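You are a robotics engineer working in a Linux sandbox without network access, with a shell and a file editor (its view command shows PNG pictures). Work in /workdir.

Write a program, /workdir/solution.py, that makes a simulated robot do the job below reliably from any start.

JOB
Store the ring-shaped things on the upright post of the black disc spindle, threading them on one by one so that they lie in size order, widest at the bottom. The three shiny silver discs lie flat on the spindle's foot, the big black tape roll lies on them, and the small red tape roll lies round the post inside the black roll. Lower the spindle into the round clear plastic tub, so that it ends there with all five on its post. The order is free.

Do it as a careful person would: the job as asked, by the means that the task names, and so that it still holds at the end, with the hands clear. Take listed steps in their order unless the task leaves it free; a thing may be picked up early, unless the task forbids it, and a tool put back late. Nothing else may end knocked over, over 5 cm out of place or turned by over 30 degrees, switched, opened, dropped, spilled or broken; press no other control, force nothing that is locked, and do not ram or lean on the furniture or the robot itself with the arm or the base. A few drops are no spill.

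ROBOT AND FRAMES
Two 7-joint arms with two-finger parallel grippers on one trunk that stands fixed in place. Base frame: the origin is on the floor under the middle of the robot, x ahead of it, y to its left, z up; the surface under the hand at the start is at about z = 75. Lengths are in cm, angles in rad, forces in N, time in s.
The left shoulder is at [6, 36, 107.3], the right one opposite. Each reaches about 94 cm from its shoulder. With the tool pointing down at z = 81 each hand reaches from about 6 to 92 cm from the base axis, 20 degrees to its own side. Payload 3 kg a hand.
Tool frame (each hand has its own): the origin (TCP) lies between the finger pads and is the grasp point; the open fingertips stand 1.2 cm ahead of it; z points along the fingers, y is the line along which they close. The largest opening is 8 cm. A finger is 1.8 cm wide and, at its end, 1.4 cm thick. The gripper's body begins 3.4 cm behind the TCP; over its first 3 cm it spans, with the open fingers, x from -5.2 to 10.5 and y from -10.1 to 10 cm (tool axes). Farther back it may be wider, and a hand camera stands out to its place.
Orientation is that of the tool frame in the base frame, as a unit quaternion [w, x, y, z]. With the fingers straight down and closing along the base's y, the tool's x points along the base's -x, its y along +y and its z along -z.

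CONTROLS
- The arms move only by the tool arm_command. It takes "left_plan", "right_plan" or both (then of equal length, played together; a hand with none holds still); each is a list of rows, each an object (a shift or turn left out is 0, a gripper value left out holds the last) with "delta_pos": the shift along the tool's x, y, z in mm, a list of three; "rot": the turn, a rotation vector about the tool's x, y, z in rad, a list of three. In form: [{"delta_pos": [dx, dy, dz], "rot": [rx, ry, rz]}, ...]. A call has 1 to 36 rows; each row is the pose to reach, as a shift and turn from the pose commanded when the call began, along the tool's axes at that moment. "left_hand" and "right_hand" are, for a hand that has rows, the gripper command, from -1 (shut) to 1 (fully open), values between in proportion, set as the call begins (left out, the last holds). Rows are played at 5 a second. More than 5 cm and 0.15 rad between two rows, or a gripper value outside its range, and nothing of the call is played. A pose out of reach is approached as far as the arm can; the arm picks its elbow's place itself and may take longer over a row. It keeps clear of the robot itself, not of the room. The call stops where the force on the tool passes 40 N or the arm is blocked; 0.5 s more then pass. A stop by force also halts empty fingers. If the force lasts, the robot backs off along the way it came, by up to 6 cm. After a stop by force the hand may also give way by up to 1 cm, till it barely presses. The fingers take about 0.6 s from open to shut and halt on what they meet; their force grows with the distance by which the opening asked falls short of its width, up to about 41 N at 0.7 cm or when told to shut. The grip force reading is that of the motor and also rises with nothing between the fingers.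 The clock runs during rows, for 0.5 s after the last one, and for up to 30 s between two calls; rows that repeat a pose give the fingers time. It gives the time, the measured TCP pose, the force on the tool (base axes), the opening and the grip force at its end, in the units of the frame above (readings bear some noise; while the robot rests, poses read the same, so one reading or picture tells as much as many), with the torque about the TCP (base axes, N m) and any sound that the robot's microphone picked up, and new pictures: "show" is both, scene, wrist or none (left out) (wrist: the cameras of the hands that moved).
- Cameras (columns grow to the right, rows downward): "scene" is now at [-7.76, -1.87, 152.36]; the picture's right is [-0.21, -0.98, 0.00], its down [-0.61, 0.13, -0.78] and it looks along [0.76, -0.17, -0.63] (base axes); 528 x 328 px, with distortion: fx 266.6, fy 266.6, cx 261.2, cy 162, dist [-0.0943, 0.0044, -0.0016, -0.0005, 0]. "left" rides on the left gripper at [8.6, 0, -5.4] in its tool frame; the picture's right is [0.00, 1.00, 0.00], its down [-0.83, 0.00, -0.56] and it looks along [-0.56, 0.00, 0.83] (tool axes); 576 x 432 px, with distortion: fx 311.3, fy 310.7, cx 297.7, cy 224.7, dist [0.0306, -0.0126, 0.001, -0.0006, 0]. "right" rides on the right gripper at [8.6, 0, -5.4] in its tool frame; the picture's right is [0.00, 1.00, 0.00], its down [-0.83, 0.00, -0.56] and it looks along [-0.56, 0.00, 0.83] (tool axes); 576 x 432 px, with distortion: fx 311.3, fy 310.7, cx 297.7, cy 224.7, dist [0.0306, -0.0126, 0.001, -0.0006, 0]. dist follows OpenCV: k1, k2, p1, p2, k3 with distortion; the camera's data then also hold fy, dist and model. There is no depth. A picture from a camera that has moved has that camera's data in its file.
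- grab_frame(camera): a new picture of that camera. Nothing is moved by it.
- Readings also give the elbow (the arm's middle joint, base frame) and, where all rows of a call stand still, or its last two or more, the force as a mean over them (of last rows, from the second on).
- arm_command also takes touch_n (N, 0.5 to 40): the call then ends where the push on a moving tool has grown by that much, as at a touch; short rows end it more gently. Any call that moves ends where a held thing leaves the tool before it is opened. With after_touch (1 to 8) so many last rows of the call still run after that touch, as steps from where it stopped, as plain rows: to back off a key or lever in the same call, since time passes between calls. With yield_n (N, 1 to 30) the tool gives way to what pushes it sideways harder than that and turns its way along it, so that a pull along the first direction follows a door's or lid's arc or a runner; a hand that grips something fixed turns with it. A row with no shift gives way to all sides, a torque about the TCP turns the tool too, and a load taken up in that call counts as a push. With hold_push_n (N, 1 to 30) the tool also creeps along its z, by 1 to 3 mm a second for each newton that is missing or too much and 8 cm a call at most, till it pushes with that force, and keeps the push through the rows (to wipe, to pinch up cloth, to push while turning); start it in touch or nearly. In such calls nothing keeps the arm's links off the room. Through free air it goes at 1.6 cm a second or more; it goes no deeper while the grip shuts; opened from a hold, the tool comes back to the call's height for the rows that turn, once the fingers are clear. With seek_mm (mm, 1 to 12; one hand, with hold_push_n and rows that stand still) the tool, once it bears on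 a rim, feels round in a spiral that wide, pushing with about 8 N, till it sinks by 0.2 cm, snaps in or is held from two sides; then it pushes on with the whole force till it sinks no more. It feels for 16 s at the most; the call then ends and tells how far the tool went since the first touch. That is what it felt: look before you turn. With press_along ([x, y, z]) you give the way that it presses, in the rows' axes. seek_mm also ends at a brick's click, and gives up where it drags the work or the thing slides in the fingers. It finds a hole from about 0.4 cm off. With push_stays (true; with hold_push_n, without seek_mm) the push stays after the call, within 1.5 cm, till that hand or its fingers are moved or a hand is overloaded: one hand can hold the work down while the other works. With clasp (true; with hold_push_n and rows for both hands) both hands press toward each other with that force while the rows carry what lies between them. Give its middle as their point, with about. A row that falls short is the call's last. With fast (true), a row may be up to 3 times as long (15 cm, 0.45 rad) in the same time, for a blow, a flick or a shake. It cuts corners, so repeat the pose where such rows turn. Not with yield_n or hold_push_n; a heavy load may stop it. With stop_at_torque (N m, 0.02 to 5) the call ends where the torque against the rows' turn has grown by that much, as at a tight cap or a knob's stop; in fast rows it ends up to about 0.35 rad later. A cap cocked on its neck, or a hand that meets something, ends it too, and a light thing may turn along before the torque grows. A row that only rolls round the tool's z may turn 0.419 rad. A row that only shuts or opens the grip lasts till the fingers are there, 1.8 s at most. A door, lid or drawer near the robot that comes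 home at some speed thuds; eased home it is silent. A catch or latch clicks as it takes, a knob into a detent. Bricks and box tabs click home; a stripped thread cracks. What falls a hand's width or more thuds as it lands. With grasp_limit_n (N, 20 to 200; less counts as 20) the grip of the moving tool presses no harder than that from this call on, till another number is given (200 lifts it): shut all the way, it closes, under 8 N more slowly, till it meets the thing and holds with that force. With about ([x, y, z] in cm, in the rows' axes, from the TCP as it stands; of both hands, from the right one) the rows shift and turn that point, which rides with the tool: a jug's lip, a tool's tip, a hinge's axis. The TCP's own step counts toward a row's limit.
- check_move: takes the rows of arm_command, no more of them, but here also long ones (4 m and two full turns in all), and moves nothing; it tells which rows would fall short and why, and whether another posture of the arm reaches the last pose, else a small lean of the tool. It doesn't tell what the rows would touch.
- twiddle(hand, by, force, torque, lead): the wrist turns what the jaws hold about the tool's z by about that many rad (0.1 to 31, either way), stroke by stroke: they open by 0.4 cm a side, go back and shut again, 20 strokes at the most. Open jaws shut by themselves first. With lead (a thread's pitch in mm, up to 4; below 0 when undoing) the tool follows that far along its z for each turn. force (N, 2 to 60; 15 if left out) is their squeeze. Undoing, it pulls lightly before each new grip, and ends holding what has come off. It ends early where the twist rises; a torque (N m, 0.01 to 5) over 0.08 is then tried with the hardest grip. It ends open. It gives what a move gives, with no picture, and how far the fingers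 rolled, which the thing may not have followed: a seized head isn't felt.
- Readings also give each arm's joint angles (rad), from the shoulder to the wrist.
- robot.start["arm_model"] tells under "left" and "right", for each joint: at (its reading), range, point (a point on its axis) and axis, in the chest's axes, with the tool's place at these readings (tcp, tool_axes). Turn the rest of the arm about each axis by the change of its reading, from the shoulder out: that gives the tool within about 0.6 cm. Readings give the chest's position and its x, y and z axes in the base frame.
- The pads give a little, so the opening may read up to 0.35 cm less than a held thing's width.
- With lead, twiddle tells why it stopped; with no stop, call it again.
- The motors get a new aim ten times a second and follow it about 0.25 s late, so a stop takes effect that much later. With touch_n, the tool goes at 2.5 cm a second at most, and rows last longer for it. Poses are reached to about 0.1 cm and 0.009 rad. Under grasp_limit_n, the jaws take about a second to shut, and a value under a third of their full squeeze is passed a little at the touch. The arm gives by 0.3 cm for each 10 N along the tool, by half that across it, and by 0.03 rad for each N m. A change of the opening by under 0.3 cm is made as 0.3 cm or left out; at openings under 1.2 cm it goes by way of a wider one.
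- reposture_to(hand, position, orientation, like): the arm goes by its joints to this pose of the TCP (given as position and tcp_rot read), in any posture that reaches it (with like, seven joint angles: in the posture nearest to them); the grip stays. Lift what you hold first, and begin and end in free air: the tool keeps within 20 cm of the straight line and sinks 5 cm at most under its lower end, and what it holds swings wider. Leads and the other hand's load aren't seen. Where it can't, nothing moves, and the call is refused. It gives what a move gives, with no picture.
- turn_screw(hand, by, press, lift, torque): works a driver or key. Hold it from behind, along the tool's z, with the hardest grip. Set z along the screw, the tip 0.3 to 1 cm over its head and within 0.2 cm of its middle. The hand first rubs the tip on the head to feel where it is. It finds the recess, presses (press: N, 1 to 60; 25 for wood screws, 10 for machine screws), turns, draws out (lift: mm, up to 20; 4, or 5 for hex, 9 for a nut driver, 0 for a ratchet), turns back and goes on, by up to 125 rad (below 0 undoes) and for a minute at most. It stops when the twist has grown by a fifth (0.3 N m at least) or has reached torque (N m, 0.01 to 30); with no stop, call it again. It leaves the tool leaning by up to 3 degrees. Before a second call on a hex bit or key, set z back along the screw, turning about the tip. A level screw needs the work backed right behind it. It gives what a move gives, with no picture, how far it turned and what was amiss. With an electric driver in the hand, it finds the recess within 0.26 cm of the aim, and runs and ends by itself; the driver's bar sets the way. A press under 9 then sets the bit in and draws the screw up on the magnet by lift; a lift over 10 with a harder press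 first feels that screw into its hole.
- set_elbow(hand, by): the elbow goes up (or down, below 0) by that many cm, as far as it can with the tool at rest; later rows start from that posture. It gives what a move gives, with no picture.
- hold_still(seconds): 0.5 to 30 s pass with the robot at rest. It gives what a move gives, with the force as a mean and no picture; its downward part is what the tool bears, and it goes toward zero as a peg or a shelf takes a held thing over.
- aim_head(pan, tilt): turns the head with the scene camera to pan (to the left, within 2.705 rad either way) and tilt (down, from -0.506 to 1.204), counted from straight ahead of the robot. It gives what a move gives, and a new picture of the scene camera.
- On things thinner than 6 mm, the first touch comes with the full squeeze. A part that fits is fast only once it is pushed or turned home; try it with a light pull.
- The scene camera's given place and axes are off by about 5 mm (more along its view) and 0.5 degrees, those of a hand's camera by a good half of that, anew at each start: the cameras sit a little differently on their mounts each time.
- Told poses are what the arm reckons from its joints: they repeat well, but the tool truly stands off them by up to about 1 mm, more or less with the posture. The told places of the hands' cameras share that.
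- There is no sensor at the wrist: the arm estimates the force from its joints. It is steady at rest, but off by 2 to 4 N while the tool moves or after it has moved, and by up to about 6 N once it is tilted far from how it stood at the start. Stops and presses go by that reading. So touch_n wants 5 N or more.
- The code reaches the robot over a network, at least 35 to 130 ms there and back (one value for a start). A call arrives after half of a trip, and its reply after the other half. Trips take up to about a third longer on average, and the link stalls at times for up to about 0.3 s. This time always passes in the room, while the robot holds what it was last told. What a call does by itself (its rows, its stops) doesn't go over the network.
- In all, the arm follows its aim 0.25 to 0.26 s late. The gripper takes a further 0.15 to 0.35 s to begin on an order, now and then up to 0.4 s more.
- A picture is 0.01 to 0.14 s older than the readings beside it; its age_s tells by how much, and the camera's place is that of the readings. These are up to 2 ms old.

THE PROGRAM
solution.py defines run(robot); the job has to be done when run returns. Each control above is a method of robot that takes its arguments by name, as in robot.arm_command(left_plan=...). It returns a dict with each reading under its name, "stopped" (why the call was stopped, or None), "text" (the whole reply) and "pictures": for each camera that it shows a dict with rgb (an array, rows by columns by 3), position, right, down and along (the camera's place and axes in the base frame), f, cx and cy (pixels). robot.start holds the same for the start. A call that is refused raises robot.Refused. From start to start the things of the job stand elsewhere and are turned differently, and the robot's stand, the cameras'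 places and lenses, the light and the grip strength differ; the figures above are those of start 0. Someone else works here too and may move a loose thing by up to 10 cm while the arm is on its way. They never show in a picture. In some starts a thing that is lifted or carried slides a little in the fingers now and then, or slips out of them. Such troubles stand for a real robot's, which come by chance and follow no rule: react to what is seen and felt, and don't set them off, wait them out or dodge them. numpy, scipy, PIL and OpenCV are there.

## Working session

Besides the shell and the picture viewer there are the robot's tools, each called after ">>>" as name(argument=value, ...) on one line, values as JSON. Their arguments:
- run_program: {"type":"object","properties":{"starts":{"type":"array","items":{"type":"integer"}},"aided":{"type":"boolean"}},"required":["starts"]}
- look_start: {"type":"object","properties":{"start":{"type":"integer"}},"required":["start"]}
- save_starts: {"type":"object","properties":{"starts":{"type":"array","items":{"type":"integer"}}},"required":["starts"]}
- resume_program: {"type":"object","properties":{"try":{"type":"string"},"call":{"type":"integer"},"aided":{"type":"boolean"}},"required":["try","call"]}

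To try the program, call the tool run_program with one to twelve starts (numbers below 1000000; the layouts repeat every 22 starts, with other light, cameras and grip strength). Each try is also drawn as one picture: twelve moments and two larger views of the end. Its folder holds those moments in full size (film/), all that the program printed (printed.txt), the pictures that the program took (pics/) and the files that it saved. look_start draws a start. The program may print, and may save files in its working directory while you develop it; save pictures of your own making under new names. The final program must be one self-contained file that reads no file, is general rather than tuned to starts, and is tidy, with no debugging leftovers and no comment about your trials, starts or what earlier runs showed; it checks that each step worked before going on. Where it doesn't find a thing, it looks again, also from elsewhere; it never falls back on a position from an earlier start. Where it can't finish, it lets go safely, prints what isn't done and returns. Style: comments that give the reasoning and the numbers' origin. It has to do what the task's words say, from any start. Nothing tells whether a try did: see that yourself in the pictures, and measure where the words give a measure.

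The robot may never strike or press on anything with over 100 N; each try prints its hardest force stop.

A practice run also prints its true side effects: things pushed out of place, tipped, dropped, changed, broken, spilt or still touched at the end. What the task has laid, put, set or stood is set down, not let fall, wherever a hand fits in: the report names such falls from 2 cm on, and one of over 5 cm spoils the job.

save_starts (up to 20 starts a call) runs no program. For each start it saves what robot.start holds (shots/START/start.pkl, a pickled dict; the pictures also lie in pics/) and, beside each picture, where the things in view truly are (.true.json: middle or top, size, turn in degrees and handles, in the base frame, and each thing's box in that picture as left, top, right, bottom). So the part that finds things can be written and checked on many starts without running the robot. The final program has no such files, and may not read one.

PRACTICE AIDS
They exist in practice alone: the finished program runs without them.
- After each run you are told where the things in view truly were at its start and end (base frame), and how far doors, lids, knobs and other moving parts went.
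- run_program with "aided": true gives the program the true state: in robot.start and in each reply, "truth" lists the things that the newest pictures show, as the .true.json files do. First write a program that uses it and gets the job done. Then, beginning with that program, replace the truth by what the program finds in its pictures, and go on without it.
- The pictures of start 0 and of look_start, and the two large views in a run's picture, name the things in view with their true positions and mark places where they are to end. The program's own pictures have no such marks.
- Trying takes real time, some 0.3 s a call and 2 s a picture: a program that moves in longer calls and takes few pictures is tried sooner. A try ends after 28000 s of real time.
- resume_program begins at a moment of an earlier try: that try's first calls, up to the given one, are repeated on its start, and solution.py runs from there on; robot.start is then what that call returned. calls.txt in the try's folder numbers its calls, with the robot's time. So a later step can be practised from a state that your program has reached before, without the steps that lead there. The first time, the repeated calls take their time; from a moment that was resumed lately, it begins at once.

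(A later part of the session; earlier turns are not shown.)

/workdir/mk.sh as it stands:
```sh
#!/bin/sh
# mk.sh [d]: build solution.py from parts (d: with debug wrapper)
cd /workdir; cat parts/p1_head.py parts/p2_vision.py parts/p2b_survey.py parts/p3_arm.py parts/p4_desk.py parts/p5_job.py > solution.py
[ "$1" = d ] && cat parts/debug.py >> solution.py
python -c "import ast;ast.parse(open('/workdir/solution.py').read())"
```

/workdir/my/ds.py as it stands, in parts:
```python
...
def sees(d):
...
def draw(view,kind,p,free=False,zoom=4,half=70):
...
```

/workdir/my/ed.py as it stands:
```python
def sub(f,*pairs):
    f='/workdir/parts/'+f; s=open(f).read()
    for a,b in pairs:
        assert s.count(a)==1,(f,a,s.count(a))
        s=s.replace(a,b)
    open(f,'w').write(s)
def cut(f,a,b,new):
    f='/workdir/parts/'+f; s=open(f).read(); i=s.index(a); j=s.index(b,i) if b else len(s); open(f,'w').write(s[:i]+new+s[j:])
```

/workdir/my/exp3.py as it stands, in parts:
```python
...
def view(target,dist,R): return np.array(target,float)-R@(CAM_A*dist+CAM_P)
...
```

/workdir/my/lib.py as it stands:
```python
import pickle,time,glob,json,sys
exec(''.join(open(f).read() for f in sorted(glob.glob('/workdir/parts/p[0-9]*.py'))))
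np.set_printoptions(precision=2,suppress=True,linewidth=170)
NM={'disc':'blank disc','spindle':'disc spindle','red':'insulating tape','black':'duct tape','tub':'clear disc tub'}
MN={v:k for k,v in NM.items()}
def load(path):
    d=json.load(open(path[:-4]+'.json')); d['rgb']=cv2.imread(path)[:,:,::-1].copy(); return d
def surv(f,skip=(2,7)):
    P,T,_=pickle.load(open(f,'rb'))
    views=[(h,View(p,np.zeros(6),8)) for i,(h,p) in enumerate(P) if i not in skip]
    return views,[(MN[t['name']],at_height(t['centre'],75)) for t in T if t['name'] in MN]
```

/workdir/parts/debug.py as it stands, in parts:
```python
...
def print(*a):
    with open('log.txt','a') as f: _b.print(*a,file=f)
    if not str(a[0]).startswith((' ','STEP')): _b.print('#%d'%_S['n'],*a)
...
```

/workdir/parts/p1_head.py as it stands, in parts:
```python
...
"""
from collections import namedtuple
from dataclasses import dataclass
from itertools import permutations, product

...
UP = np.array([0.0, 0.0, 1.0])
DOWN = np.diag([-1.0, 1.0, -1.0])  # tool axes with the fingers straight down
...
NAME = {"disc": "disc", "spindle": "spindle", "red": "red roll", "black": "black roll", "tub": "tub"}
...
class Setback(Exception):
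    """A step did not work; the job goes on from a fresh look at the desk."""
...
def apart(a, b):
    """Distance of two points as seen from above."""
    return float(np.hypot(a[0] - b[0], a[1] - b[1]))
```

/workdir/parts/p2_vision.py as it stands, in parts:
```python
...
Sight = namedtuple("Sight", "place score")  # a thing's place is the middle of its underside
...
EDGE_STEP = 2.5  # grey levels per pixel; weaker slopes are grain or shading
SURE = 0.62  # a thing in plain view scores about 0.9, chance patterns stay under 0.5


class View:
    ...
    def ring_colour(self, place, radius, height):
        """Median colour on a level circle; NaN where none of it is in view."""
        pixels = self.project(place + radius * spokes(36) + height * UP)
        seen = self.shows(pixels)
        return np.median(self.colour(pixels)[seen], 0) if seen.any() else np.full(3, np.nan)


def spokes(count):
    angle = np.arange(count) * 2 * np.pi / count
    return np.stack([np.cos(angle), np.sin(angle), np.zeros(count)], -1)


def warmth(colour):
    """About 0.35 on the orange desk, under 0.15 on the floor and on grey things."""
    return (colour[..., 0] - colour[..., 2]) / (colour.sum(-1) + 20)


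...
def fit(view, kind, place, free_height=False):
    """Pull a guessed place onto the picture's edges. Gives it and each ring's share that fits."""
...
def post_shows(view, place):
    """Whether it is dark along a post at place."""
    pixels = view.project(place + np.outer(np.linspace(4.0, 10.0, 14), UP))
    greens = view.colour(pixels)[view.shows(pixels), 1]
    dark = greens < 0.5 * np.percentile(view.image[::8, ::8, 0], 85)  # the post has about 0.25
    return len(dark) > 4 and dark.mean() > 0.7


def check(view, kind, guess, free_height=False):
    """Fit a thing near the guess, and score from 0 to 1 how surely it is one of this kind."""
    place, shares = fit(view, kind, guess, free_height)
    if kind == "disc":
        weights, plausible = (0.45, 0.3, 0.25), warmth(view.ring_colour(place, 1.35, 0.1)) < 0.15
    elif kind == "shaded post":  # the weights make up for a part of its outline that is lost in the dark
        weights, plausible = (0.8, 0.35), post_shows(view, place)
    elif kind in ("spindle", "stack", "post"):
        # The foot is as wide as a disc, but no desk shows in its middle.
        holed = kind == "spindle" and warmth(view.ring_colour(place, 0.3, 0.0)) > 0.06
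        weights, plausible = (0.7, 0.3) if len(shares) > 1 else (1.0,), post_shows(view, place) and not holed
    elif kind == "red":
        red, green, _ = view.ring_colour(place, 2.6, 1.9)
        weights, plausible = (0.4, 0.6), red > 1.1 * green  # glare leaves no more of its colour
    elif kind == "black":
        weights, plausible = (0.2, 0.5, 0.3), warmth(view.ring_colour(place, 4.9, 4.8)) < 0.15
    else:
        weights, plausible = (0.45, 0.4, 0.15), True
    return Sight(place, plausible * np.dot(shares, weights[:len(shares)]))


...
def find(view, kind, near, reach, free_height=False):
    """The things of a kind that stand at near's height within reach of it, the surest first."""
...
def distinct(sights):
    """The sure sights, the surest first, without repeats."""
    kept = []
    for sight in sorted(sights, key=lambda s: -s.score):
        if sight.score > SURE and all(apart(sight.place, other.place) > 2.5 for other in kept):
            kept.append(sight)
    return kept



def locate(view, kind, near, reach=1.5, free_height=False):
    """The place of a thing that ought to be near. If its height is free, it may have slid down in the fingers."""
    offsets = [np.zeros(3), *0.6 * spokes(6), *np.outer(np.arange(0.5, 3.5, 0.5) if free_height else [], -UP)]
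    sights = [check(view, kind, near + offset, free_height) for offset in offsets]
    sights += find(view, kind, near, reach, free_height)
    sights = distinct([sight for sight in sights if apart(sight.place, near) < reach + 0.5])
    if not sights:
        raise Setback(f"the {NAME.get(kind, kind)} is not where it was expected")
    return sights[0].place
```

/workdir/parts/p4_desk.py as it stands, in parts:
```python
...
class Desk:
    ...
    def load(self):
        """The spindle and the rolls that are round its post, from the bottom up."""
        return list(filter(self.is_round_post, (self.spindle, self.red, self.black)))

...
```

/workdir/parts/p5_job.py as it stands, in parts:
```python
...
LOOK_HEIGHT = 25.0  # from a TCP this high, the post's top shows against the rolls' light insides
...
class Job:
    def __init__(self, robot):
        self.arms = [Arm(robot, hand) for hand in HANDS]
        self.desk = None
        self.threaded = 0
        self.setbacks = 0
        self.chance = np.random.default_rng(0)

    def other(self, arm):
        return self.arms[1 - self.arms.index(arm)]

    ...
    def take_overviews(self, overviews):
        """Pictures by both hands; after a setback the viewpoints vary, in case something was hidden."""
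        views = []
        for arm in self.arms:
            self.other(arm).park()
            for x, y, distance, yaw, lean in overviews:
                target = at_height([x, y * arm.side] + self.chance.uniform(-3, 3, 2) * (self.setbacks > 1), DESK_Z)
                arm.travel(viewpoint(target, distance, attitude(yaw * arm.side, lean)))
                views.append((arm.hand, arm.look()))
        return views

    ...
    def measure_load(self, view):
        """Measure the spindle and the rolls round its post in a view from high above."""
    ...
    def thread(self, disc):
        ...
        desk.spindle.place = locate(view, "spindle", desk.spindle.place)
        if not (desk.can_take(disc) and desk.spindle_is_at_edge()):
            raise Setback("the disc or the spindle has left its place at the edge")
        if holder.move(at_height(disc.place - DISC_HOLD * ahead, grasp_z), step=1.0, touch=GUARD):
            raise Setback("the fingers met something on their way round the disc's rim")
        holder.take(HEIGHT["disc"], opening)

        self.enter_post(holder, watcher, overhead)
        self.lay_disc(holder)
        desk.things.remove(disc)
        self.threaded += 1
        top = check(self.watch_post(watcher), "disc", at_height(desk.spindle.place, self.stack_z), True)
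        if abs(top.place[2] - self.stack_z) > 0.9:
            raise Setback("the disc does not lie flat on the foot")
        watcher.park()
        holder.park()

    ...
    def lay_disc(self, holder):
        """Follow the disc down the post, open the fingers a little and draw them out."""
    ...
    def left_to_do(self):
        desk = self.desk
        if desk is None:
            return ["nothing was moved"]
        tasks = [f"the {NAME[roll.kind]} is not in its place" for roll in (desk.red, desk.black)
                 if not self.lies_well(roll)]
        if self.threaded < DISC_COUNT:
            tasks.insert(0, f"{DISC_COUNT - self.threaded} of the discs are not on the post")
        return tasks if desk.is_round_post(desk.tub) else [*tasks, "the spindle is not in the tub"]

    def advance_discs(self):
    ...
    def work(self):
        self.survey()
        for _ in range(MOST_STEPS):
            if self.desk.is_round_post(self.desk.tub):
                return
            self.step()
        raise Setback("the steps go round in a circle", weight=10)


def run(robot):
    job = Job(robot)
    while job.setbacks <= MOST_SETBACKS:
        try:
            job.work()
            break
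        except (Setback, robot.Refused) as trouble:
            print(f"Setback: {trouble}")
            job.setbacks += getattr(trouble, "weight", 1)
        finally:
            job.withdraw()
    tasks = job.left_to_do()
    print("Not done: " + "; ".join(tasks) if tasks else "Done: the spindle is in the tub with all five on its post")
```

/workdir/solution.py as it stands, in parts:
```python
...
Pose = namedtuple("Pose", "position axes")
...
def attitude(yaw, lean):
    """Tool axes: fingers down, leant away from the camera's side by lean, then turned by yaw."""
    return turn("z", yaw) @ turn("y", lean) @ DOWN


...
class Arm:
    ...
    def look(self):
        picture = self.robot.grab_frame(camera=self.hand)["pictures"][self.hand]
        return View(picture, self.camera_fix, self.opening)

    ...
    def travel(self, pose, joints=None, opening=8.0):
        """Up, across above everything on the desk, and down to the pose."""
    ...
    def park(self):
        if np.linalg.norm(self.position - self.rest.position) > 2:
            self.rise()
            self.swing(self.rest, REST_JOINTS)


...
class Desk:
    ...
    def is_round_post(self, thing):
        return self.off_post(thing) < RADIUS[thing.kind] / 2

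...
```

View /workdir/my/a.png

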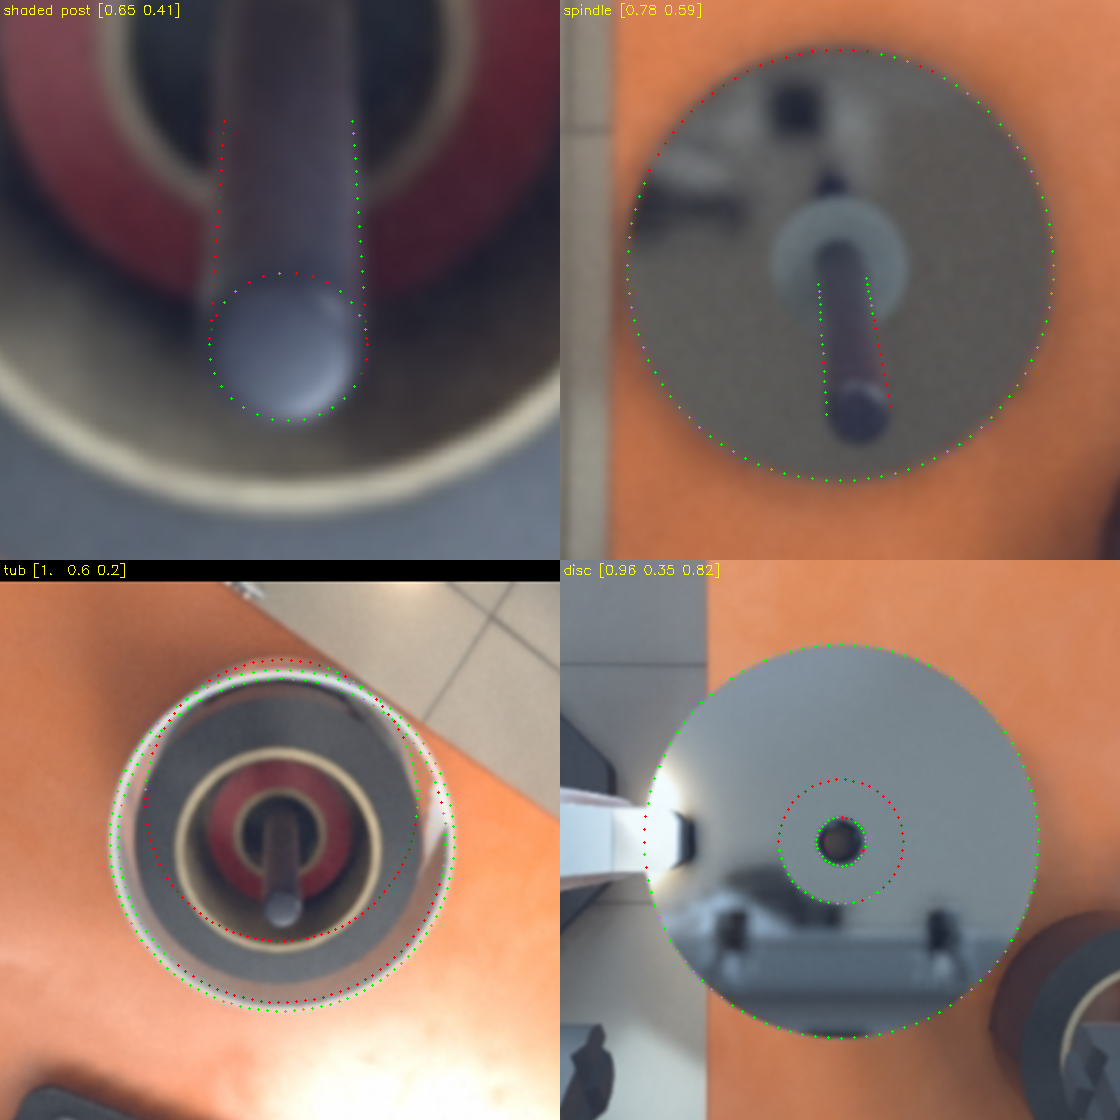

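```bash
cd /workdir && cat > my/t13.py <<'E'
exec(open('/workdir/my/ds.py').read())
import collections
cv2.setNumThreads(1)
rng=np.random.default_rng(0); S=collections.defaultdict(list)
SURE=0.0
def best(view,kind,near,reach,free):
    offsets = [np.zeros(3), *0.6 * spokes(6), *np.outer(np.arange(0.5, 3.5, 0.5) if free else [], -UP)]
    sights = [check(view, kind, near + offset, free) for offset in offsets]+find(view, kind, near, reach, free)
    return max([s for s in sights if apart(s.place,near)<reach+.5],key=lambda s:s.score,default=Sight(near,0))
for d in sys.argv[2:]:
    for step,c,kind,p,f,V in sees(d):
        v=V(); free=kind in('red','black') or p[2]>80
        for _ in range(2):
            a=rng.uniform(0,6.3); g=p+rng.uniform(2.5,8)*np.array([np.cos(a),np.sin(a),0])
            s=best(v,kind,g,1.5,free)
            if apart(s.place,p)>.5: S[kind,free].append((round(float(s.score),2),d,c))
pickle.dump(dict(S),open(sys.argv[1],'wb'))
E
export OMP_NUM_THREADS=1 OPENBLAS_NUM_THREADS=1
(python my/t13.py my/f1.pkl 024_start16 024_start17 024_start18 024_start19 &  python my/t13.py my/f2.pkl 022_start15 024_start20 024_start21 024_start22; wait)
python - <<'E'
import pickle,numpy as np
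A,B=[pickle.load(open(f'/workdir/my/f{i}.pkl','rb')) for i in (1,2)]
for k in A:
    v=sorted(A[k]+B.get(k,[]))[::-1]; print(k,len(v),v[:4])
E
```

```text
('disc', np.False_) 146 [(0.61, '024_start21', 33), (0.58, '024_start18', 39), (0.52, '024_start22', 21), (0.51, '024_start21', 28)]
('spindle', np.False_) 164 [(0.4, '024_start21', 119), (0.37, '024_start21', 94), (0.36, '024_start22', 74), (0.36, '024_start21', 124)]
('disc', np.True_) 116 [(0.55, '024_start22', 69), (0.52, '024_start22', 129), (0.52, '024_start18', 66), (0.51, '024_start21', 76)]
('stack', np.False_) 28 [(0.34, '024_start21', 135), (0.33, '024_start17', 152), (0.31, '024_start21', 155), (0.31, '024_start19', 164)]
('red', True) 96 [(0.42, '024_start21', 143), (0.4, '024_start18', 194), (0.38, '024_start21', 143), (0.35, '024_start22', 171)]
('post', np.False_) 32 [(0.68, '024_start18', 165), (0.58, '024_start22', 162), (0.58, '024_start19', 156), (0.53, '024_start22', 146)]
('black', True) 112 [(0.31, '024_start22', 190), (0.3, '024_start21', 163), (0.26, '024_start22', 158), (0.25, '024_start20', 187)]
('shaded post', np.False_) 48 [(0.47, '024_start22', 178), (0.46, '024_start20', 182), (0.45, '024_start21', 172), (0.42, '024_start21', 172)]
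('tub', np.False_) 32 [(0.19, '024_start20', 194), (0.18, '024_start18', 194), (0.18, '024_start17', 188), (0.16, '024_start22', 190)]
```

```bash
cd /workdir && cp -r parts parts_bak2 && python - <<'E'
exec(open('my/ed.py').read())
sub('p2_vision.py',
('''        weights, plausible = (0.45, 0.3, 0.25), warmth(view.ring_colour(place, 1.35, 0.1)) < 0.15
''','''        # The hub is grey. What the disc mirrors can mimic the two small rings, but not the rim.
        weights, plausible = (0.45, 0.3, 0.25), warmth(view.ring_colour(place, 1.35, 0.1)) < 0.15 and shares[0] > 0.5
'''))
E
cat > my/t14.py <<'E'
exec(open('/workdir/my/ds.py').read())
import collections
S=collections.defaultdict(list)
for d in sys.argv[1:]:
    for step,c,kind,p,f,V in sees(d):
        if kind=='disc':
            v=V(); q,sh=fit(v,kind,p,p[2]>80); S[step].append((round(sh[0],2),round(float(warmth(v.ring_colour(q,1.35,.1))),2),d,c))
for k,v in S.items(): print(k,sorted(v)[:5],sorted(v,key=lambda x:-x[1])[:3])
E
export OMP_NUM_THREADS=1 OPENBLAS_NUM_THREADS=1
python my/t14.py 024_start16 024_start17 024_start18 024_start19 022_start15 024_start20 024_start21 024_start22
(python my/t13.py my/f1.pkl 024_start16 024_start17 024_start18 024_start19 &  python my/t13.py my/f2.pkl 022_start15 024_start20 024_start21 024_start22; wait)
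python - <<'E'
import pickle,numpy as np
A,B=[pickle.load(open(f'/workdir/my/f{i}.pkl','rb')) for i in (1,2)]
for k in A:
    v=sorted(A[k]+B.get(k,[]))[::-1]
    if k[0]=='disc': print(k,len(v),v[:4])
E
```

```text
slide [(np.float64(0.05), -0.05, '024_start16', 22), (np.float64(0.95), -0.08, '024_start18', 116), (np.float64(0.95), -0.08, '024_start20', 28), (np.float64(0.95), -0.07, '024_start22', 113), (np.float64(0.96), -0.11, '024_start21', 44)] [(np.float64(0.05), -0.05, '024_start16', 22), (np.float64(1.0), -0.05, '024_start16', 57), (np.float64(1.0), -0.05, '024_start16', 63)]
thread [(np.float64(0.9), -0.05, '024_start21', 69), (np.float64(0.92), -0.06, '024_start21', 101), (np.float64(0.92), -0.05, '024_start20', 71), (np.float64(0.92), -0.03, '024_start20', 105), (np.float64(0.92), -0.03, '024_start20', 107)] [(np.float64(1.0), -0.0, '024_start22', 58), (np.float64(0.94), 0.0, '024_start22', 65), (np.float64(0.93), 0.0, '024_start22', 67)]
('disc', np.False_) 146 [(0.61, '024_start21', 33), (0.49, '024_start22', 27), (0.0, '024_start22', 120), (0.0, '024_start22', 120)]
('disc', np.True_) 116 [(0.51, '024_start21', 76), (0.47, '024_start21', 78), (0.0, '024_start22', 129), (0.0, '024_start22', 129)]
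```

```bash
cd /workdir && cat > my/t15.py <<'E'
exec(open('/workdir/my/ds.py').read())
ims=[]
for d,n in [('024_start21',33),('024_start22',27)]:
    for step,c,kind,p,f,V in sees(d):
        if c==n:
            v=V(); S=[check(v,kind,p+[x,y,0]) for x in np.arange(-9,9,.6) for y in np.arange(-9,9,.6)]
            s=max([s for s in S if apart(s.place,p)>.5],key=lambda s:s.score); print(p,s); ims.append(draw(v,kind,s.place,False,1.2,230))
cv2.imwrite('my/a.png',np.hstack(ims))
E
python my/t15.py
```

```text
[ 49.53 -11.99  75.  ] Sight(place=array([ 48.28, -12.6 ,  75.  ]), score=np.float64(0.6022144402101143))
[ 50.62 -11.97  75.  ] Sight(place=array([52.42, -9.05, 75.  ]), score=np.float64(0.6089221014492754))
```

View /workdir/my/a.png

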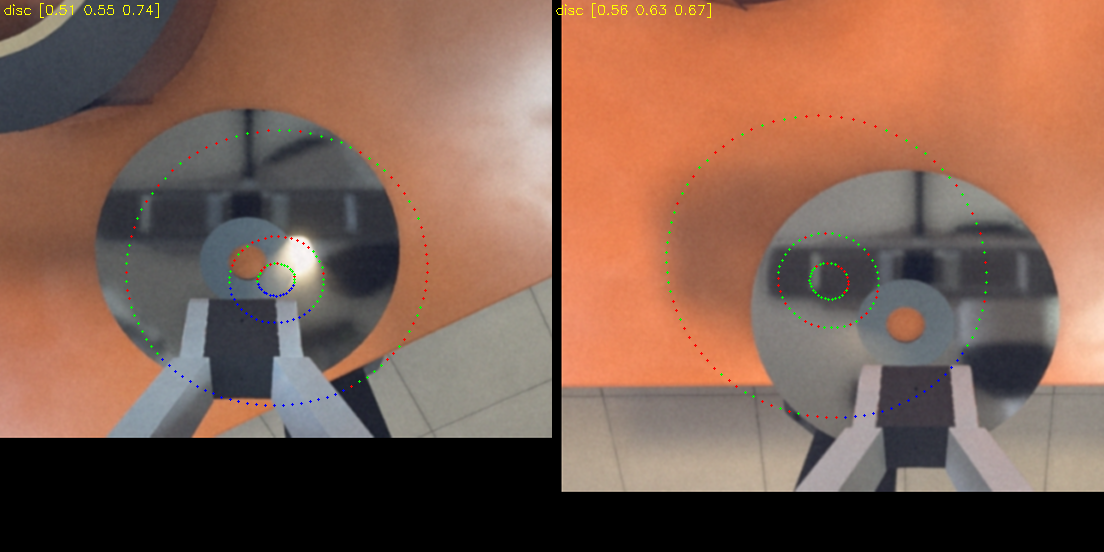

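```bash
cd /workdir && python - <<'E'
exec(open('my/ed.py').read())
sub('p2_vision.py',
('''        # The hub is grey. What the disc mirrors can mimic the two small rings, but not the rim.
        weights, plausible = (0.45, 0.3, 0.25), warmth(view.ring_colour(place, 1.35, 0.1)) < 0.15 and shares[0] > 0.5
''','''        # What a disc mirrors can mimic its two small rings, but no more than half of its rim.
        grey_hub = warmth(view.ring_colour(place, 1.35, 0.1)) < 0.15
        weights, plausible = (0.45, 0.3, 0.25), grey_hub and shares[0] > 0.65
'''),
('''SURE = 0.62  # a thing in plain view scores about 0.9, chance patterns stay under 0.5
''','''# A thing in plain view scores about 0.9, chance patterns stay under 0.5. Where a thing is expected,
# there are few patterns to choose from, so less proof is needed than in a search of the whole desk.
LIKELY, SURE = 0.53, 0.62
'''),
('''    return kept



def locate''','''    return kept


def locate'''),
('''    sights = distinct([sight for sight in sights if apart(sight.place, near) < reach + 0.5])
    if not sights:
        raise Setback(f"the {NAME.get(kind, kind)} is not where it was expected")
    return sights[0].place
''','''    sights = [sight for sight in sights if sight.score > LIKELY and apart(sight.place, near) < reach + 0.5]
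    if not sights:
        raise Setback(f"the {NAME.get(kind, kind)} is not where it was expected")
    return max(sights, key=lambda sight: sight.score).place
'''),
('''    elif kind in ("spindle", "stack", "post"):
''','''    elif kind == "post":  # so small a ring is easily mimicked, so most of it has to fit
        weights, plausible = (1.0,), post_shows(view, place) and shares[0] > 0.7
    elif kind in ("spindle", "stack"):
'''))
E
grep -n "post\"" parts/*.py | cut -c1-160; grep -h " post \[" runs/01[89]*/log.txt runs/02*/log.txt | grep -v shaded | sed 's/.*score //' | cut -c1-4 | sort | head
```

```text
parts/p2_vision.py:17:    "post": [Ring(POST_RADIUS, 11.0, 11.0, ANY)],
parts/p2_vision.py:19:    "shaded post": [Ring(POST_RADIUS, 10.7, 10.7, 2 * BLUER)],
parts/p2_vision.py:25:FLANKS = {"spindle": (2.0, DARKER), "stack": (4.0, ANY), "shaded post": (5.0, 2 * BLUER)}
parts/p2_vision.py:190:    elif kind == "shaded post":  # the weights make up for a part of its outline that is lost in the dark
parts/p2_vision.py:192:    elif kind == "post":  # so small a ring is easily mimicked, so most of it has to fit
parts/p5_job.py:127:        kind = "shaded post" if desk.black in rolls else self.spindle_outline
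parts/p5_job.py:187:        top = check(view, "post", spindle.place)
parts/p5_job.py:258:        raise Setback("the disc's hole did not find the post")
parts/p5_job.py:268:            raise Setback("the disc stuck on the post")
parts/p5_job.py:294:            desk.spindle.place = locate(view, "post", desk.spindle.place, reach=1.0)
parts/p5_job.py:324:            raise Setback("the hand met something on its way to the post")
parts/p5_job.py:392:            tasks.insert(0, f"{DISC_COUNT - self.threaded} of the discs are not on the post")
parts/p5_job.py:456:    print("Not done: " + "; ".join(tasks) if tasks else "Done: the spindle is in the tub with all five on its post")
  MI
  MI
  MI
  MI
  MI
  MI
  MI
  MI
  MI
  MI
```

```bash
cd /workdir && python - <<'E'
exec(open('my/ed.py').read())
sub('p1_head.py',('''from collections import namedtuple
''','''from collections import namedtuple
from contextlib import suppress
'''))
sub('p5_job.py',
('''        self.other(arm).park()
        arm.travel(Pose(self.desk.spindle.place + LOOK_HEIGHT * UP, DOWN))
        self.measure_load(arm.look())
''','''        """Measure the load from above, and from two more sides if the light spoils a view."""
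        self.other(arm).park()
        for yaw in (0, 50, -50):
            with suppress(Setback):
                arm.travel(Pose(self.desk.spindle.place + LOOK_HEIGHT * UP, attitude(yaw, 0)))
                return self.measure_load(arm.look())
        raise Setback("the spindle and its rolls are not where they were expected")
'''),
('''        self.lay_disc(holder)
        desk.things.remove(disc)
        self.threaded += 1
''','''        try:
            self.lay_disc(holder)
        finally:
            self.threaded += holder.trail is None  # a disc that slips out on the post is threaded too
        desk.things.remove(disc)
'''),
('''        self.setbacks = 0
''','''        self.setbacks = 0
        self.seen_in_tub = False
'''),
('''        return tasks if desk.is_round_post(desk.tub) else [*tasks, "the spindle is not in the tub"]
''','''        return tasks if self.seen_in_tub else [*tasks, "the spindle was not seen standing in the tub"]
'''),
('''            if self.desk.is_round_post(self.desk.tub):
                return
''','''            if self.desk.is_round_post(self.desk.tub):
                self.seen_in_tub = True
                return
'''),
('''    while job.setbacks <= MOST_SETBACKS:
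        try:
            job.work()
            break
''','''    while not job.seen_in_tub and job.setbacks <= MOST_SETBACKS:
        try:
            job.work()
'''))
E
cat > parts/inject1.py <<'E'

# ---- injected setbacks, once each
_done=set()
def _once(k):
    if k in _done: return False
    _done.add(k); return True
_loc2=locate
import inspect as _insp
def locate(view,kind,near,reach=1.5,free_height=False):
    p=_loc2(view,kind,near,reach,free_height)
    who=_insp.stack()[1].function
    if p[2]>80 and _once((kind,who)): raise Setback('INJECTED while holding %s in %s'%(kind,who))
    return p
MOST_SETBACKS=9
E
./mk.sh d && cat parts/inject1.py >> solution.py
```

```text
(no output)
```

>>> run_program(starts=[30,33,37], aided=true)

```text
start 30: the program ran to its end; ended at 748 s after 353 calls; force stops 0; side effects: none; picture: runs/025_start30/film.png
truly, at the start (base frame, cm): blank disc middle [59.5, 20.0, 75.1], turned -90.0 degrees; disc spindle middle [72.5, 5.0, 80.5], turned -90.0 degrees; blank disc middle [59.5, 4.0, 75.1], turned -90.0 degrees; blank disc middle [57.6, -15.4, 75.1], turned 179.0 degrees; duct tape middle [72.6, -14.6, 77.4], turned -8.0 degrees; insulating tape middle [71.5, 27.5, 75.9], turned 37.0 degrees; clear disc tub middle [64.8, -31.4, 78.6], turned -74.0 degrees; spare white queen middle [82.2, 10.5, 76.5], turned -90.0 degrees; wooden piece tray middle [83.2, 13.5, 75.7], turned -86.0 degrees
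truly, at the end (base frame, cm): blank disc middle [64.9, -31.1, 76.3], turned -92.0 degrees; disc spindle middle [64.9, -31.1, 80.9], turned -88.0 degrees; blank disc middle [64.8, -31.1, 76.0], turned -96.0 degrees; blank disc middle [64.9, -31.0, 76.2], turned -177.0 degrees; duct tape middle [65.0, -31.1, 78.7], turned -10.0 degrees; insulating tape middle [64.9, -31.1, 77.3], turned 37.0 degrees; clear disc tub middle [64.9, -31.1, 78.6], turned -74.0 degrees
truly, parts that move: clock start and pause key slides from 0 (shut) to 2 (open) mm: -0 at the start, -0 to -0 on the way, -0 at the end; clock plus one minute key slides from 0 (shut) to 2 (open) mm: -0 at the start, -0 to -0 on the way, -0 at the end; clock lever turns from -4 (shut) to 4 (open) degrees: 3.5 at the start, 3.5 to 3.5 on the way, 3.5 at the end; clock reset key slides from 0 (shut) to 2 (open) mm: -0 at the start, -0 to -0 on the way, -0 at the end; kitchen scale tare button slides from 0 (shut) to 2 (open) mm: -0 at the start, -0 to -0 on the way, -0 at the end; far chessboard half turns from 180 (shut) to 0 (open) degrees: -0 at the start, -0 to -0 on the way, -0 at the end; top desk pedestal drawer slides from 0 (shut) to 455 (open) mm: 0 at the start, 0 to 0 on the way, 0 at the end; tester clear key slides from 0 (shut) to 2 (open) mm: -0 at the start, -0 to -0 on the way, -0 at the end
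#53 Setback: the spindle is not where it was expected
#99 Setback: INJECTED while holding disc in enter_post
#212 Setback: INJECTED while holding red in move_roll
#257 Setback: INJECTED while holding black in move_roll
#309 Setback: INJECTED while holding black in enter_tub
#353 Done: the spindle is in the tub with all five on its post

start 33: the program ran to its end; ended at 738 s after 334 calls; force stops 0; side effects: none; picture: runs/025_start33/film.png
truly, at the start (base frame, cm): blank disc middle [60.7, 16.7, 75.1], turned 122.0 degrees; disc spindle middle [72.5, 0.0, 80.5], turned -90.0 degrees; blank disc middle [59.5, -1.0, 75.1], turned -90.0 degrees; blank disc middle [59.5, -17.0, 75.1], turned -90.0 degrees; duct tape middle [72.5, -17.0, 77.4], turned -90.0 degrees; insulating tape middle [74.1, 35.6, 75.9], turned 154.0 degrees; clear disc tub middle [65.2, -39.1, 78.6], turned 137.0 degrees; spare white queen middle [82.2, 5.5, 76.5], turned -90.0 degrees; wooden piece tray middle [83.2, 8.5, 75.7], turned -86.0 degrees; kitchen scale tare button middle [81.9, -42.5, 76.9], slid to -0.0 (shut 0.0, open 0.2); spare black queen middle [84.7, 4.7, 76.5], turned -90.0 degrees
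truly, at the end (base frame, cm): blank disc middle [65.2, -38.7, 76.2], turned 114.0 degrees; disc spindle middle [65.2, -38.7, 80.9], turned -90.0 degrees; blank disc middle [65.2, -38.7, 76.3], turned -90.0 degrees; duct tape middle [65.3, -38.7, 78.7], turned -91.0 degrees; insulating tape middle [65.2, -38.8, 77.3], turned 153.0 degrees; clear disc tub middle [65.2, -38.7, 78.6], turned 137.0 degrees
truly, parts that move: kitchen scale tare button slides from 0 (shut) to 2 (open) mm: -0 at the start, -0 to -0 on the way, -0 at the end; clock start and pause key slides from 0 (shut) to 2 (open) mm: -0 at the start, -0 to -0 on the way, -0 at the end; clock plus one minute key slides from 0 (shut) to 2 (open) mm: -0 at the start, -0 to -0 on the way, -0 at the end; clock reset key slides from 0 (shut) to 2 (open) mm: -0 at the start, -0 to -0 on the way, -0 at the end; clock lever turns from -4 (shut) to 4 (open) degrees: 3.5 at the start, 3.5 to 3.5 on the way, 3.5 at the end; far chessboard half turns from 180 (shut) to 0 (open) degrees: -0 at the start, -0 to -0 on the way, -0 at the end; carton lid turns from 0 (shut) to 150 (open) degrees: -0 at the start, -0 to -0 on the way, -0 at the end; tester ping key slides from 0 (shut) to 2 (open) mm: -0 at the start, -0 to -0 on the way, -0 at the end
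#77 Setback: INJECTED while holding disc in enter_post
#186 Setback: INJECTED while holding red in move_roll
#231 Setback: INJECTED while holding black in move_roll
#286 Setback: INJECTED while holding black in enter_tub
#334 Done: the spindle is in the tub with all five on its post

start 37: the program ran to its end; ended at 704 s after 341 calls; force stops 0; side effects: none; picture: runs/025_start37/film.png
truly, at the start (base frame, cm): blank disc middle [54.3, 32.5, 75.1], turned 78.0 degrees; disc spindle middle [67.5, 10.0, 80.5], turned -90.0 degrees; blank disc middle [54.5, 9.0, 75.1], turned -90.0 degrees; blank disc middle [54.5, -7.0, 75.1], turned -90.0 degrees; duct tape middle [67.5, -7.0, 77.4], turned -90.0 degrees; insulating tape middle [68.2, 29.9, 75.9], turned -165.0 degrees; clear disc tub middle [61.5, -25.6, 78.6], turned -161.0 degrees; kitchen scale tare button middle [76.9, -32.5, 76.9], slid to -0.0 (shut 0.0, open 0.2)
truly, at the end (base frame, cm): blank disc middle [54.3, 32.5, 75.1], turned 78.0 degrees; disc spindle middle [54.2, 2.9, 80.5], turned -90.0 degrees; blank disc middle [51.5, 16.1, 75.1], turned -89.0 degrees; blank disc middle [50.7, -10.9, 75.1], turned -90.0 degrees; duct tape middle [67.5, -7.0, 77.4], turned -90.0 degrees; insulating tape middle [68.2, 29.9, 75.9], turned -165.0 degrees; clear disc tub middle [61.5, -25.6, 78.6], turned -161.0 degrees
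truly, parts that move: kitchen scale tare button slides from 0 (shut) to 2 (open) mm: -0 at the start, -0 to -0 on the way, -0 at the end; clock start and pause key slides from 0 (shut) to 2 (open) mm: -0 at the start, -0 to -0 on the way, -0 at the end; clock lever turns from -4 (shut) to 4 (open) degrees: 3.5 at the start, 3.5 to 3.5 on the way, 3.5 at the end; clock plus one minute key slides from 0 (shut) to 2 (open) mm: -0 at the start, -0 to -0 on the way, -0 at the end; clock reset key slides from 0 (shut) to 2 (open) mm: -0 at the start, -0 to -0 on the way, -0 at the end
#72 Setback: INJECTED while holding disc in enter_post
#104 Setback: the disc or the spindle has left its place at the edge
#133 Setback: the disc or the spindle has left its place at the edge
#162 Setback: the disc or the spindle has left its place at the edge
#191 Setback: the disc or the spindle has left its place at the edge
#220 Setback: the disc or the spindle has left its place at the edge
#249 Setback: the disc or the spindle has left its place at the edge
#278 Setback: the disc or the spindle has left its place at the edge
#307 Setback: the disc or the spindle has left its place at the edge
#336 Setback: the disc or the spindle has left its place at the edge
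#341 Not done: 3 of the discs are not on the post; the red roll is not in its place; the black roll is not in its place; the spindle was not seen standing in the tub
```

```bash
cd /workdir && grep -vE "^    #" runs/025_start37/log.txt | cut -c1-230 | head -48; grep -E "^    #(6[0-9]|7[0-9]) " runs/025_start37/log.txt | cut -c1-150
```

```text
STEP #0 survey cpu 1
  edge [47.93 47.91] [('red', [68.2, 29.9, 75.0]), ('black', [67.5, -7.0, 75.0]), ('tub', [61.5, -25.7, 75.0]), ('spindle', [67.5, 9.9, 75.0]), ('disc', [54.5, 8.9, 75.0]), ('disc', [54.5, -7.0, 75.0]), ('disc', [54.2, 32.5, 75.0]
STEP #18 slide ('disc', array([54.49,  8.93, 75.  ])) [50.91 16.   75.  ] cpu 19
  see #22 pic30 disc [54.55  8.9  75.  ] moved 0.06 score 1.00 true [54.5, 9.0] z75.0 tilt 0 err 0.11
  see #28 pic37 disc [50.17 13.4  75.  ] moved 2.70 score 0.95 true [50.2, 13.5] z75.0 tilt 0 err 0.10
  see #34 pic44 disc [50.81 15.91 75.  ] moved 0.14 score 0.99 true [50.8, 16.0] z75.0 tilt 0 err 0.09
STEP #34 slide ('disc', array([54.53, -7.05, 75.  ])) [ 50.93 -11.    75.  ] cpu 20
  see #39 pic50 disc [54.55 -7.04 75.  ] moved 0.02 score 1.00 true [54.5, -7.0] z75.0 tilt 0 err 0.06
  see #45 pic57 disc [ 50.8 -11.   75. ] moved 0.13 score 1.00 true [50.7, -10.9] z75.0 tilt 0 err 0.15
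STEP #45 move_spindle [54.22  3.   75.  ] cpu 21
  see #50 pic63 spindle [67.4   9.99 75.  ] moved 0.10 score 0.96 true [67.5, 10.0] z75.0 tilt 0 err 0.10
  see #58 pic72 spindle [54.08  2.94 75.  ] moved 0.15 score 0.95 true [54.2, 2.9] z75.0 tilt 0 err 0.12
STEP #58 thread ('disc', array([50.81, 15.91, 75.  ])) cpu 22
  see #65 pic80 disc [50.81 15.95 75.  ] moved 0.04 score 0.98 true [50.8, 16.0] z75.0 tilt 0 err 0.05
  see #65 pic80 spindle [54.22  2.89 75.  ] moved 0.14 score 0.85 true [54.2, 2.9] z75.0 tilt 0 err 0.02
  see #70 pic86 spindle [54.24  2.85 75.  ] moved 0.05 score 0.96 true [54.2, 2.9] z75.0 tilt 0 err 0.06
  see #72 pic89 disc [54.57  2.81 86.59] moved 0.33 score 0.94 true [54.5, 2.9] z86.5 tilt 0 err 0.12
Setback: INJECTED while holding disc in enter_post
STEP #80 survey cpu 23
  edge [47.92 47.9 ] [('red', [68.1, 29.8, 75.0]), ('black', [67.6, -7.1, 75.0]), ('tub', [61.6, -25.7, 75.0]), ('spindle', [54.2, 2.9, 75.0]), ('disc', [50.8, -11.0, 75.0]), ('disc', [54.2, 32.5, 75.0]), ('disc', [51.5, 16.0, 75.
STEP #98 thread ('disc', array([51.47, 16.  , 75.  ])) cpu 38
  see #104 pic130 disc [51.55 16.09 75.  ] moved 0.12 score 0.98 true [51.5, 16.1] z75.0 tilt 0 err 0.05
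  see #104 pic130 spindle [54.26  2.92 75.  ] moved 0.09 score 0.85 true [54.2, 2.9] z75.0 tilt 0 err 0.06
Setback: the disc or the spindle has left its place at the edge
STEP #109 survey cpu 39
  edge [47.91 47.88] [('red', [68.1, 29.9, 75.0]), ('black', [67.5, -7.1, 75.0]), ('tub', [61.5, -25.7, 75.0]), ('spindle', [54.3, 2.9, 75.0]), ('disc', [50.7, -11.0, 75.0]), ('disc', [51.5, 16.0, 75.0]), ('disc', [54.2, 32.5, 75.
STEP #127 thread ('disc', array([51.48, 16.02, 75.  ])) cpu 55
  see #133 pic168 disc [51.53 16.08 75.  ] moved 0.08 score 0.97 true [51.5, 16.1] z75.0 tilt 0 err 0.04
  see #133 pic168 spindle [54.23  2.9  75.  ] moved 0.03 score 0.87 true [54.2, 2.9] z75.0 tilt 0 err 0.03
Setback: the disc or the spindle has left its place at the edge
STEP #138 survey cpu 55
  edge [47.91 47.89] [('red', [68.1, 29.9, 75.0]), ('black', [67.6, -7.1, 75.0]), ('tub', [61.5, -25.7, 75.0]), ('spindle', [54.3, 2.8, 75.0]), ('disc', [50.8, -11.0, 75.0]), ('disc', [51.5, 16.1, 75.0]), ('disc', [54.2, 32.5, 75.
STEP #156 thread ('disc', array([51.48, 16.09, 75.  ])) cpu 71
  see #162 pic206 disc [51.53 16.06 75.  ] moved 0.05 score 0.97 true [51.5, 16.1] z75.0 tilt 0 err 0.04
  see #162 pic206 spindle [54.24  2.9  75.  ] moved 0.08 score 0.85 true [54.2, 2.9] z75.0 tilt 0 err 0.04
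Setback: the disc or the spindle has left its place at the edge
STEP #167 survey cpu 71
  edge [47.97 47.93] [('red', [68.1, 29.9, 75.0]), ('black', [67.6, -7.0, 75.0]), ('tub', [61.5, -25.7, 75.0]), ('spindle', [54.3, 3.0, 75.0]), ('disc', [50.8, -11.0, 75.0]), ('disc', [51.5, 16.0, 75.0]), ('disc', [54.3, 32.4, 75.
STEP #185 thread ('disc', array([51.48, 16.02, 75.  ])) cpu 86
  see #191 pic244 disc [51.55 16.08 75.  ] moved 0.08 score 0.98 true [51.5, 16.1] z75.0 tilt 0 err 0.05
  see #191 pic244 spindle [54.26  2.89 75.  ] moved 0.06 score 0.83 true [54.2, 2.9] z75.0 tilt 0 err 0.06
Setback: the disc or the spindle has left its place at the edge
STEP #196 survey cpu 87
  edge [47.93 47.93] [('red', [68.1, 29.9, 75.0]), ('black', [67.6, -7.1, 75.0]), ('tub', [61.5, -25.8, 75.0]), ('spindle', [54.2, 2.9, 75.0]), ('disc', [51.5, 16.0, 75.0]), ('disc', [50.7, -11.0, 75.0]), ('disc', [54.2, 32.5, 75.
STEP #214 thread ('disc', array([51.47, 16.04, 75.  ])) cpu 102
  see #220 pic282 disc [51.56 16.07 75.  ] moved 0.09 score 0.95 true [51.5, 16.1] z75.0 tilt 0 err 0.07
  see #220 pic282 spindle [54.26  2.89 75.  ] moved 0.09 score 0.85 true [54.2, 2.9] z75.0 tilt 0 err 0.06
Setback: the disc or the spindle has left its place at the edge
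    #60 rep l p[54.92, 15.03, 100.06] F[1.3, -0.6, -2.2] w3.97   [ 0.98 -0.04 -0.43  2.62 -2.48  0.98 -1.92]
    #61 arm l p[42.65, 15.79, 80.98] F[0.4, 0.6, -0.9] w4.77   
    #62 arm l p[42.66, 15.8, 76.88] F[0.1, -1.2, -1.2] w4.77   
    #63 rep r p[52.81, 4.07, 101.72] F[-1.0, -2.1, 1.1] w0.0   [ 0.71  0.15 -0.07  2.13  0.84  0.67  1.58]
    #64 arm r p[52.72, 4.03, 101.68] F[-2.3, -1.3, 0.2] w8.0   
    #66 arm l p[45.37, 15.95, 76.92] F[-0.8, 0.8, -1.5] w4.77   
    #67 arm l p[45.34, 15.97, 76.91] F[-0.4, 0.6, -1.5] w0.04   
    #68 arm l p[48.7, 15.91, 87.53] F[1.3, -0.1, -3.0] w0.04   
    #69 arm r p[54.21, -1.18, 95.65] F[-0.1, -1.4, -0.4] w8.0   
    #71 arm l p[48.79, 2.87, 86.63] F[0.2, -1.0, -2.4] w0.04   
    #73 arm r p[54.24, -1.19, 97.99] F[-2.2, -0.9, 0.5] w8.0   
    #74 rep r p[42.02, -42.01, 107.98] F[-0.3, -1.8, -0.7] w8.0   [-0.12 -0.58 -0.04  2.61 -0.03  1.11 -0.14]
    #75 arm l p[45.36, 15.96, 76.83] F[0.2, -0.6, -1.6] w0.04   
    #76 arm l p[45.36, 15.96, 76.83] F[0.3, -0.5, -1.4] w4.83   
    #77 arm l p[42.83, 15.95, 80.96] F[0.7, -0.1, -2.5] w4.83   
    #78 arm l p[47.39, 15.9, 87.04] F[0.4, 0.5, -2.2] w4.83   
    #79 arm l p[54.84, 14.95, 100.14] F[-0.7, -2.0, -2.2] w4.83   
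```

```bash
cd /workdir && grep -B3 -A8 "MISS" runs/025_start30/log.txt | cut -c1-230
```

```text
    #50 arm r p[56.23, -20.5, 98.02] F[1.5, -0.6, 0.0] w0.0   
    #51 rep r p[72.45, 4.86, 97.95] F[1.3, -0.7, -0.1] w0.0   [ 0.56  0.91 -0.02  0.91  0.02  1.32  0.55]
    #52 arm r p[72.56, 4.85, 89.11] F[0.2, 0.0, 1.4] w4.0   
  MISS #53 pic67 spindle [72.49  4.85 75.  ] [0.12 0.09] Sight(place=array([72.5 ,  4.82, 75.  ]), score=np.float64(0.0)) true [70.7, 9.9] z75.0 tilt 0 err 5.36
Setback: the spindle is not where it was expected
    #54 arm r p[72.56, 4.87, 97.88] F[-0.1, -0.9, -0.2] w4.0   
    #55 rep r p[41.98, -42.01, 107.99] F[0.0, -0.3, 2.4] w4.0   [-0.11 -0.58 -0.05  2.61 -0.03  1.11 -0.14]
STEP #55 survey cpu 22
    #56 rep l p[62.05, 11.93, 98.77] F[-2.7, -1.4, 2.2] w0.0   [ 0.4   0.23 -0.12  2.05  0.83  0.86  1.3 ]
    #57 arm l p[61.92, 12.08, 98.64] F[-1.8, -2.2, 2.5] w7.98   
    #59 rep l p[55.15, 25.0, 107.2] F[-1.7, -0.6, 1.2] w7.98   [0.08 0.02 0.12 2.   0.05 1.38 0.18]
    #61 rep l p[63.99, 34.54, 101.69] F[-1.3, -0.4, 0.5] w7.98   [ 0.07  0.38  0.11  1.7  -0.48  1.5  -0.72]
```

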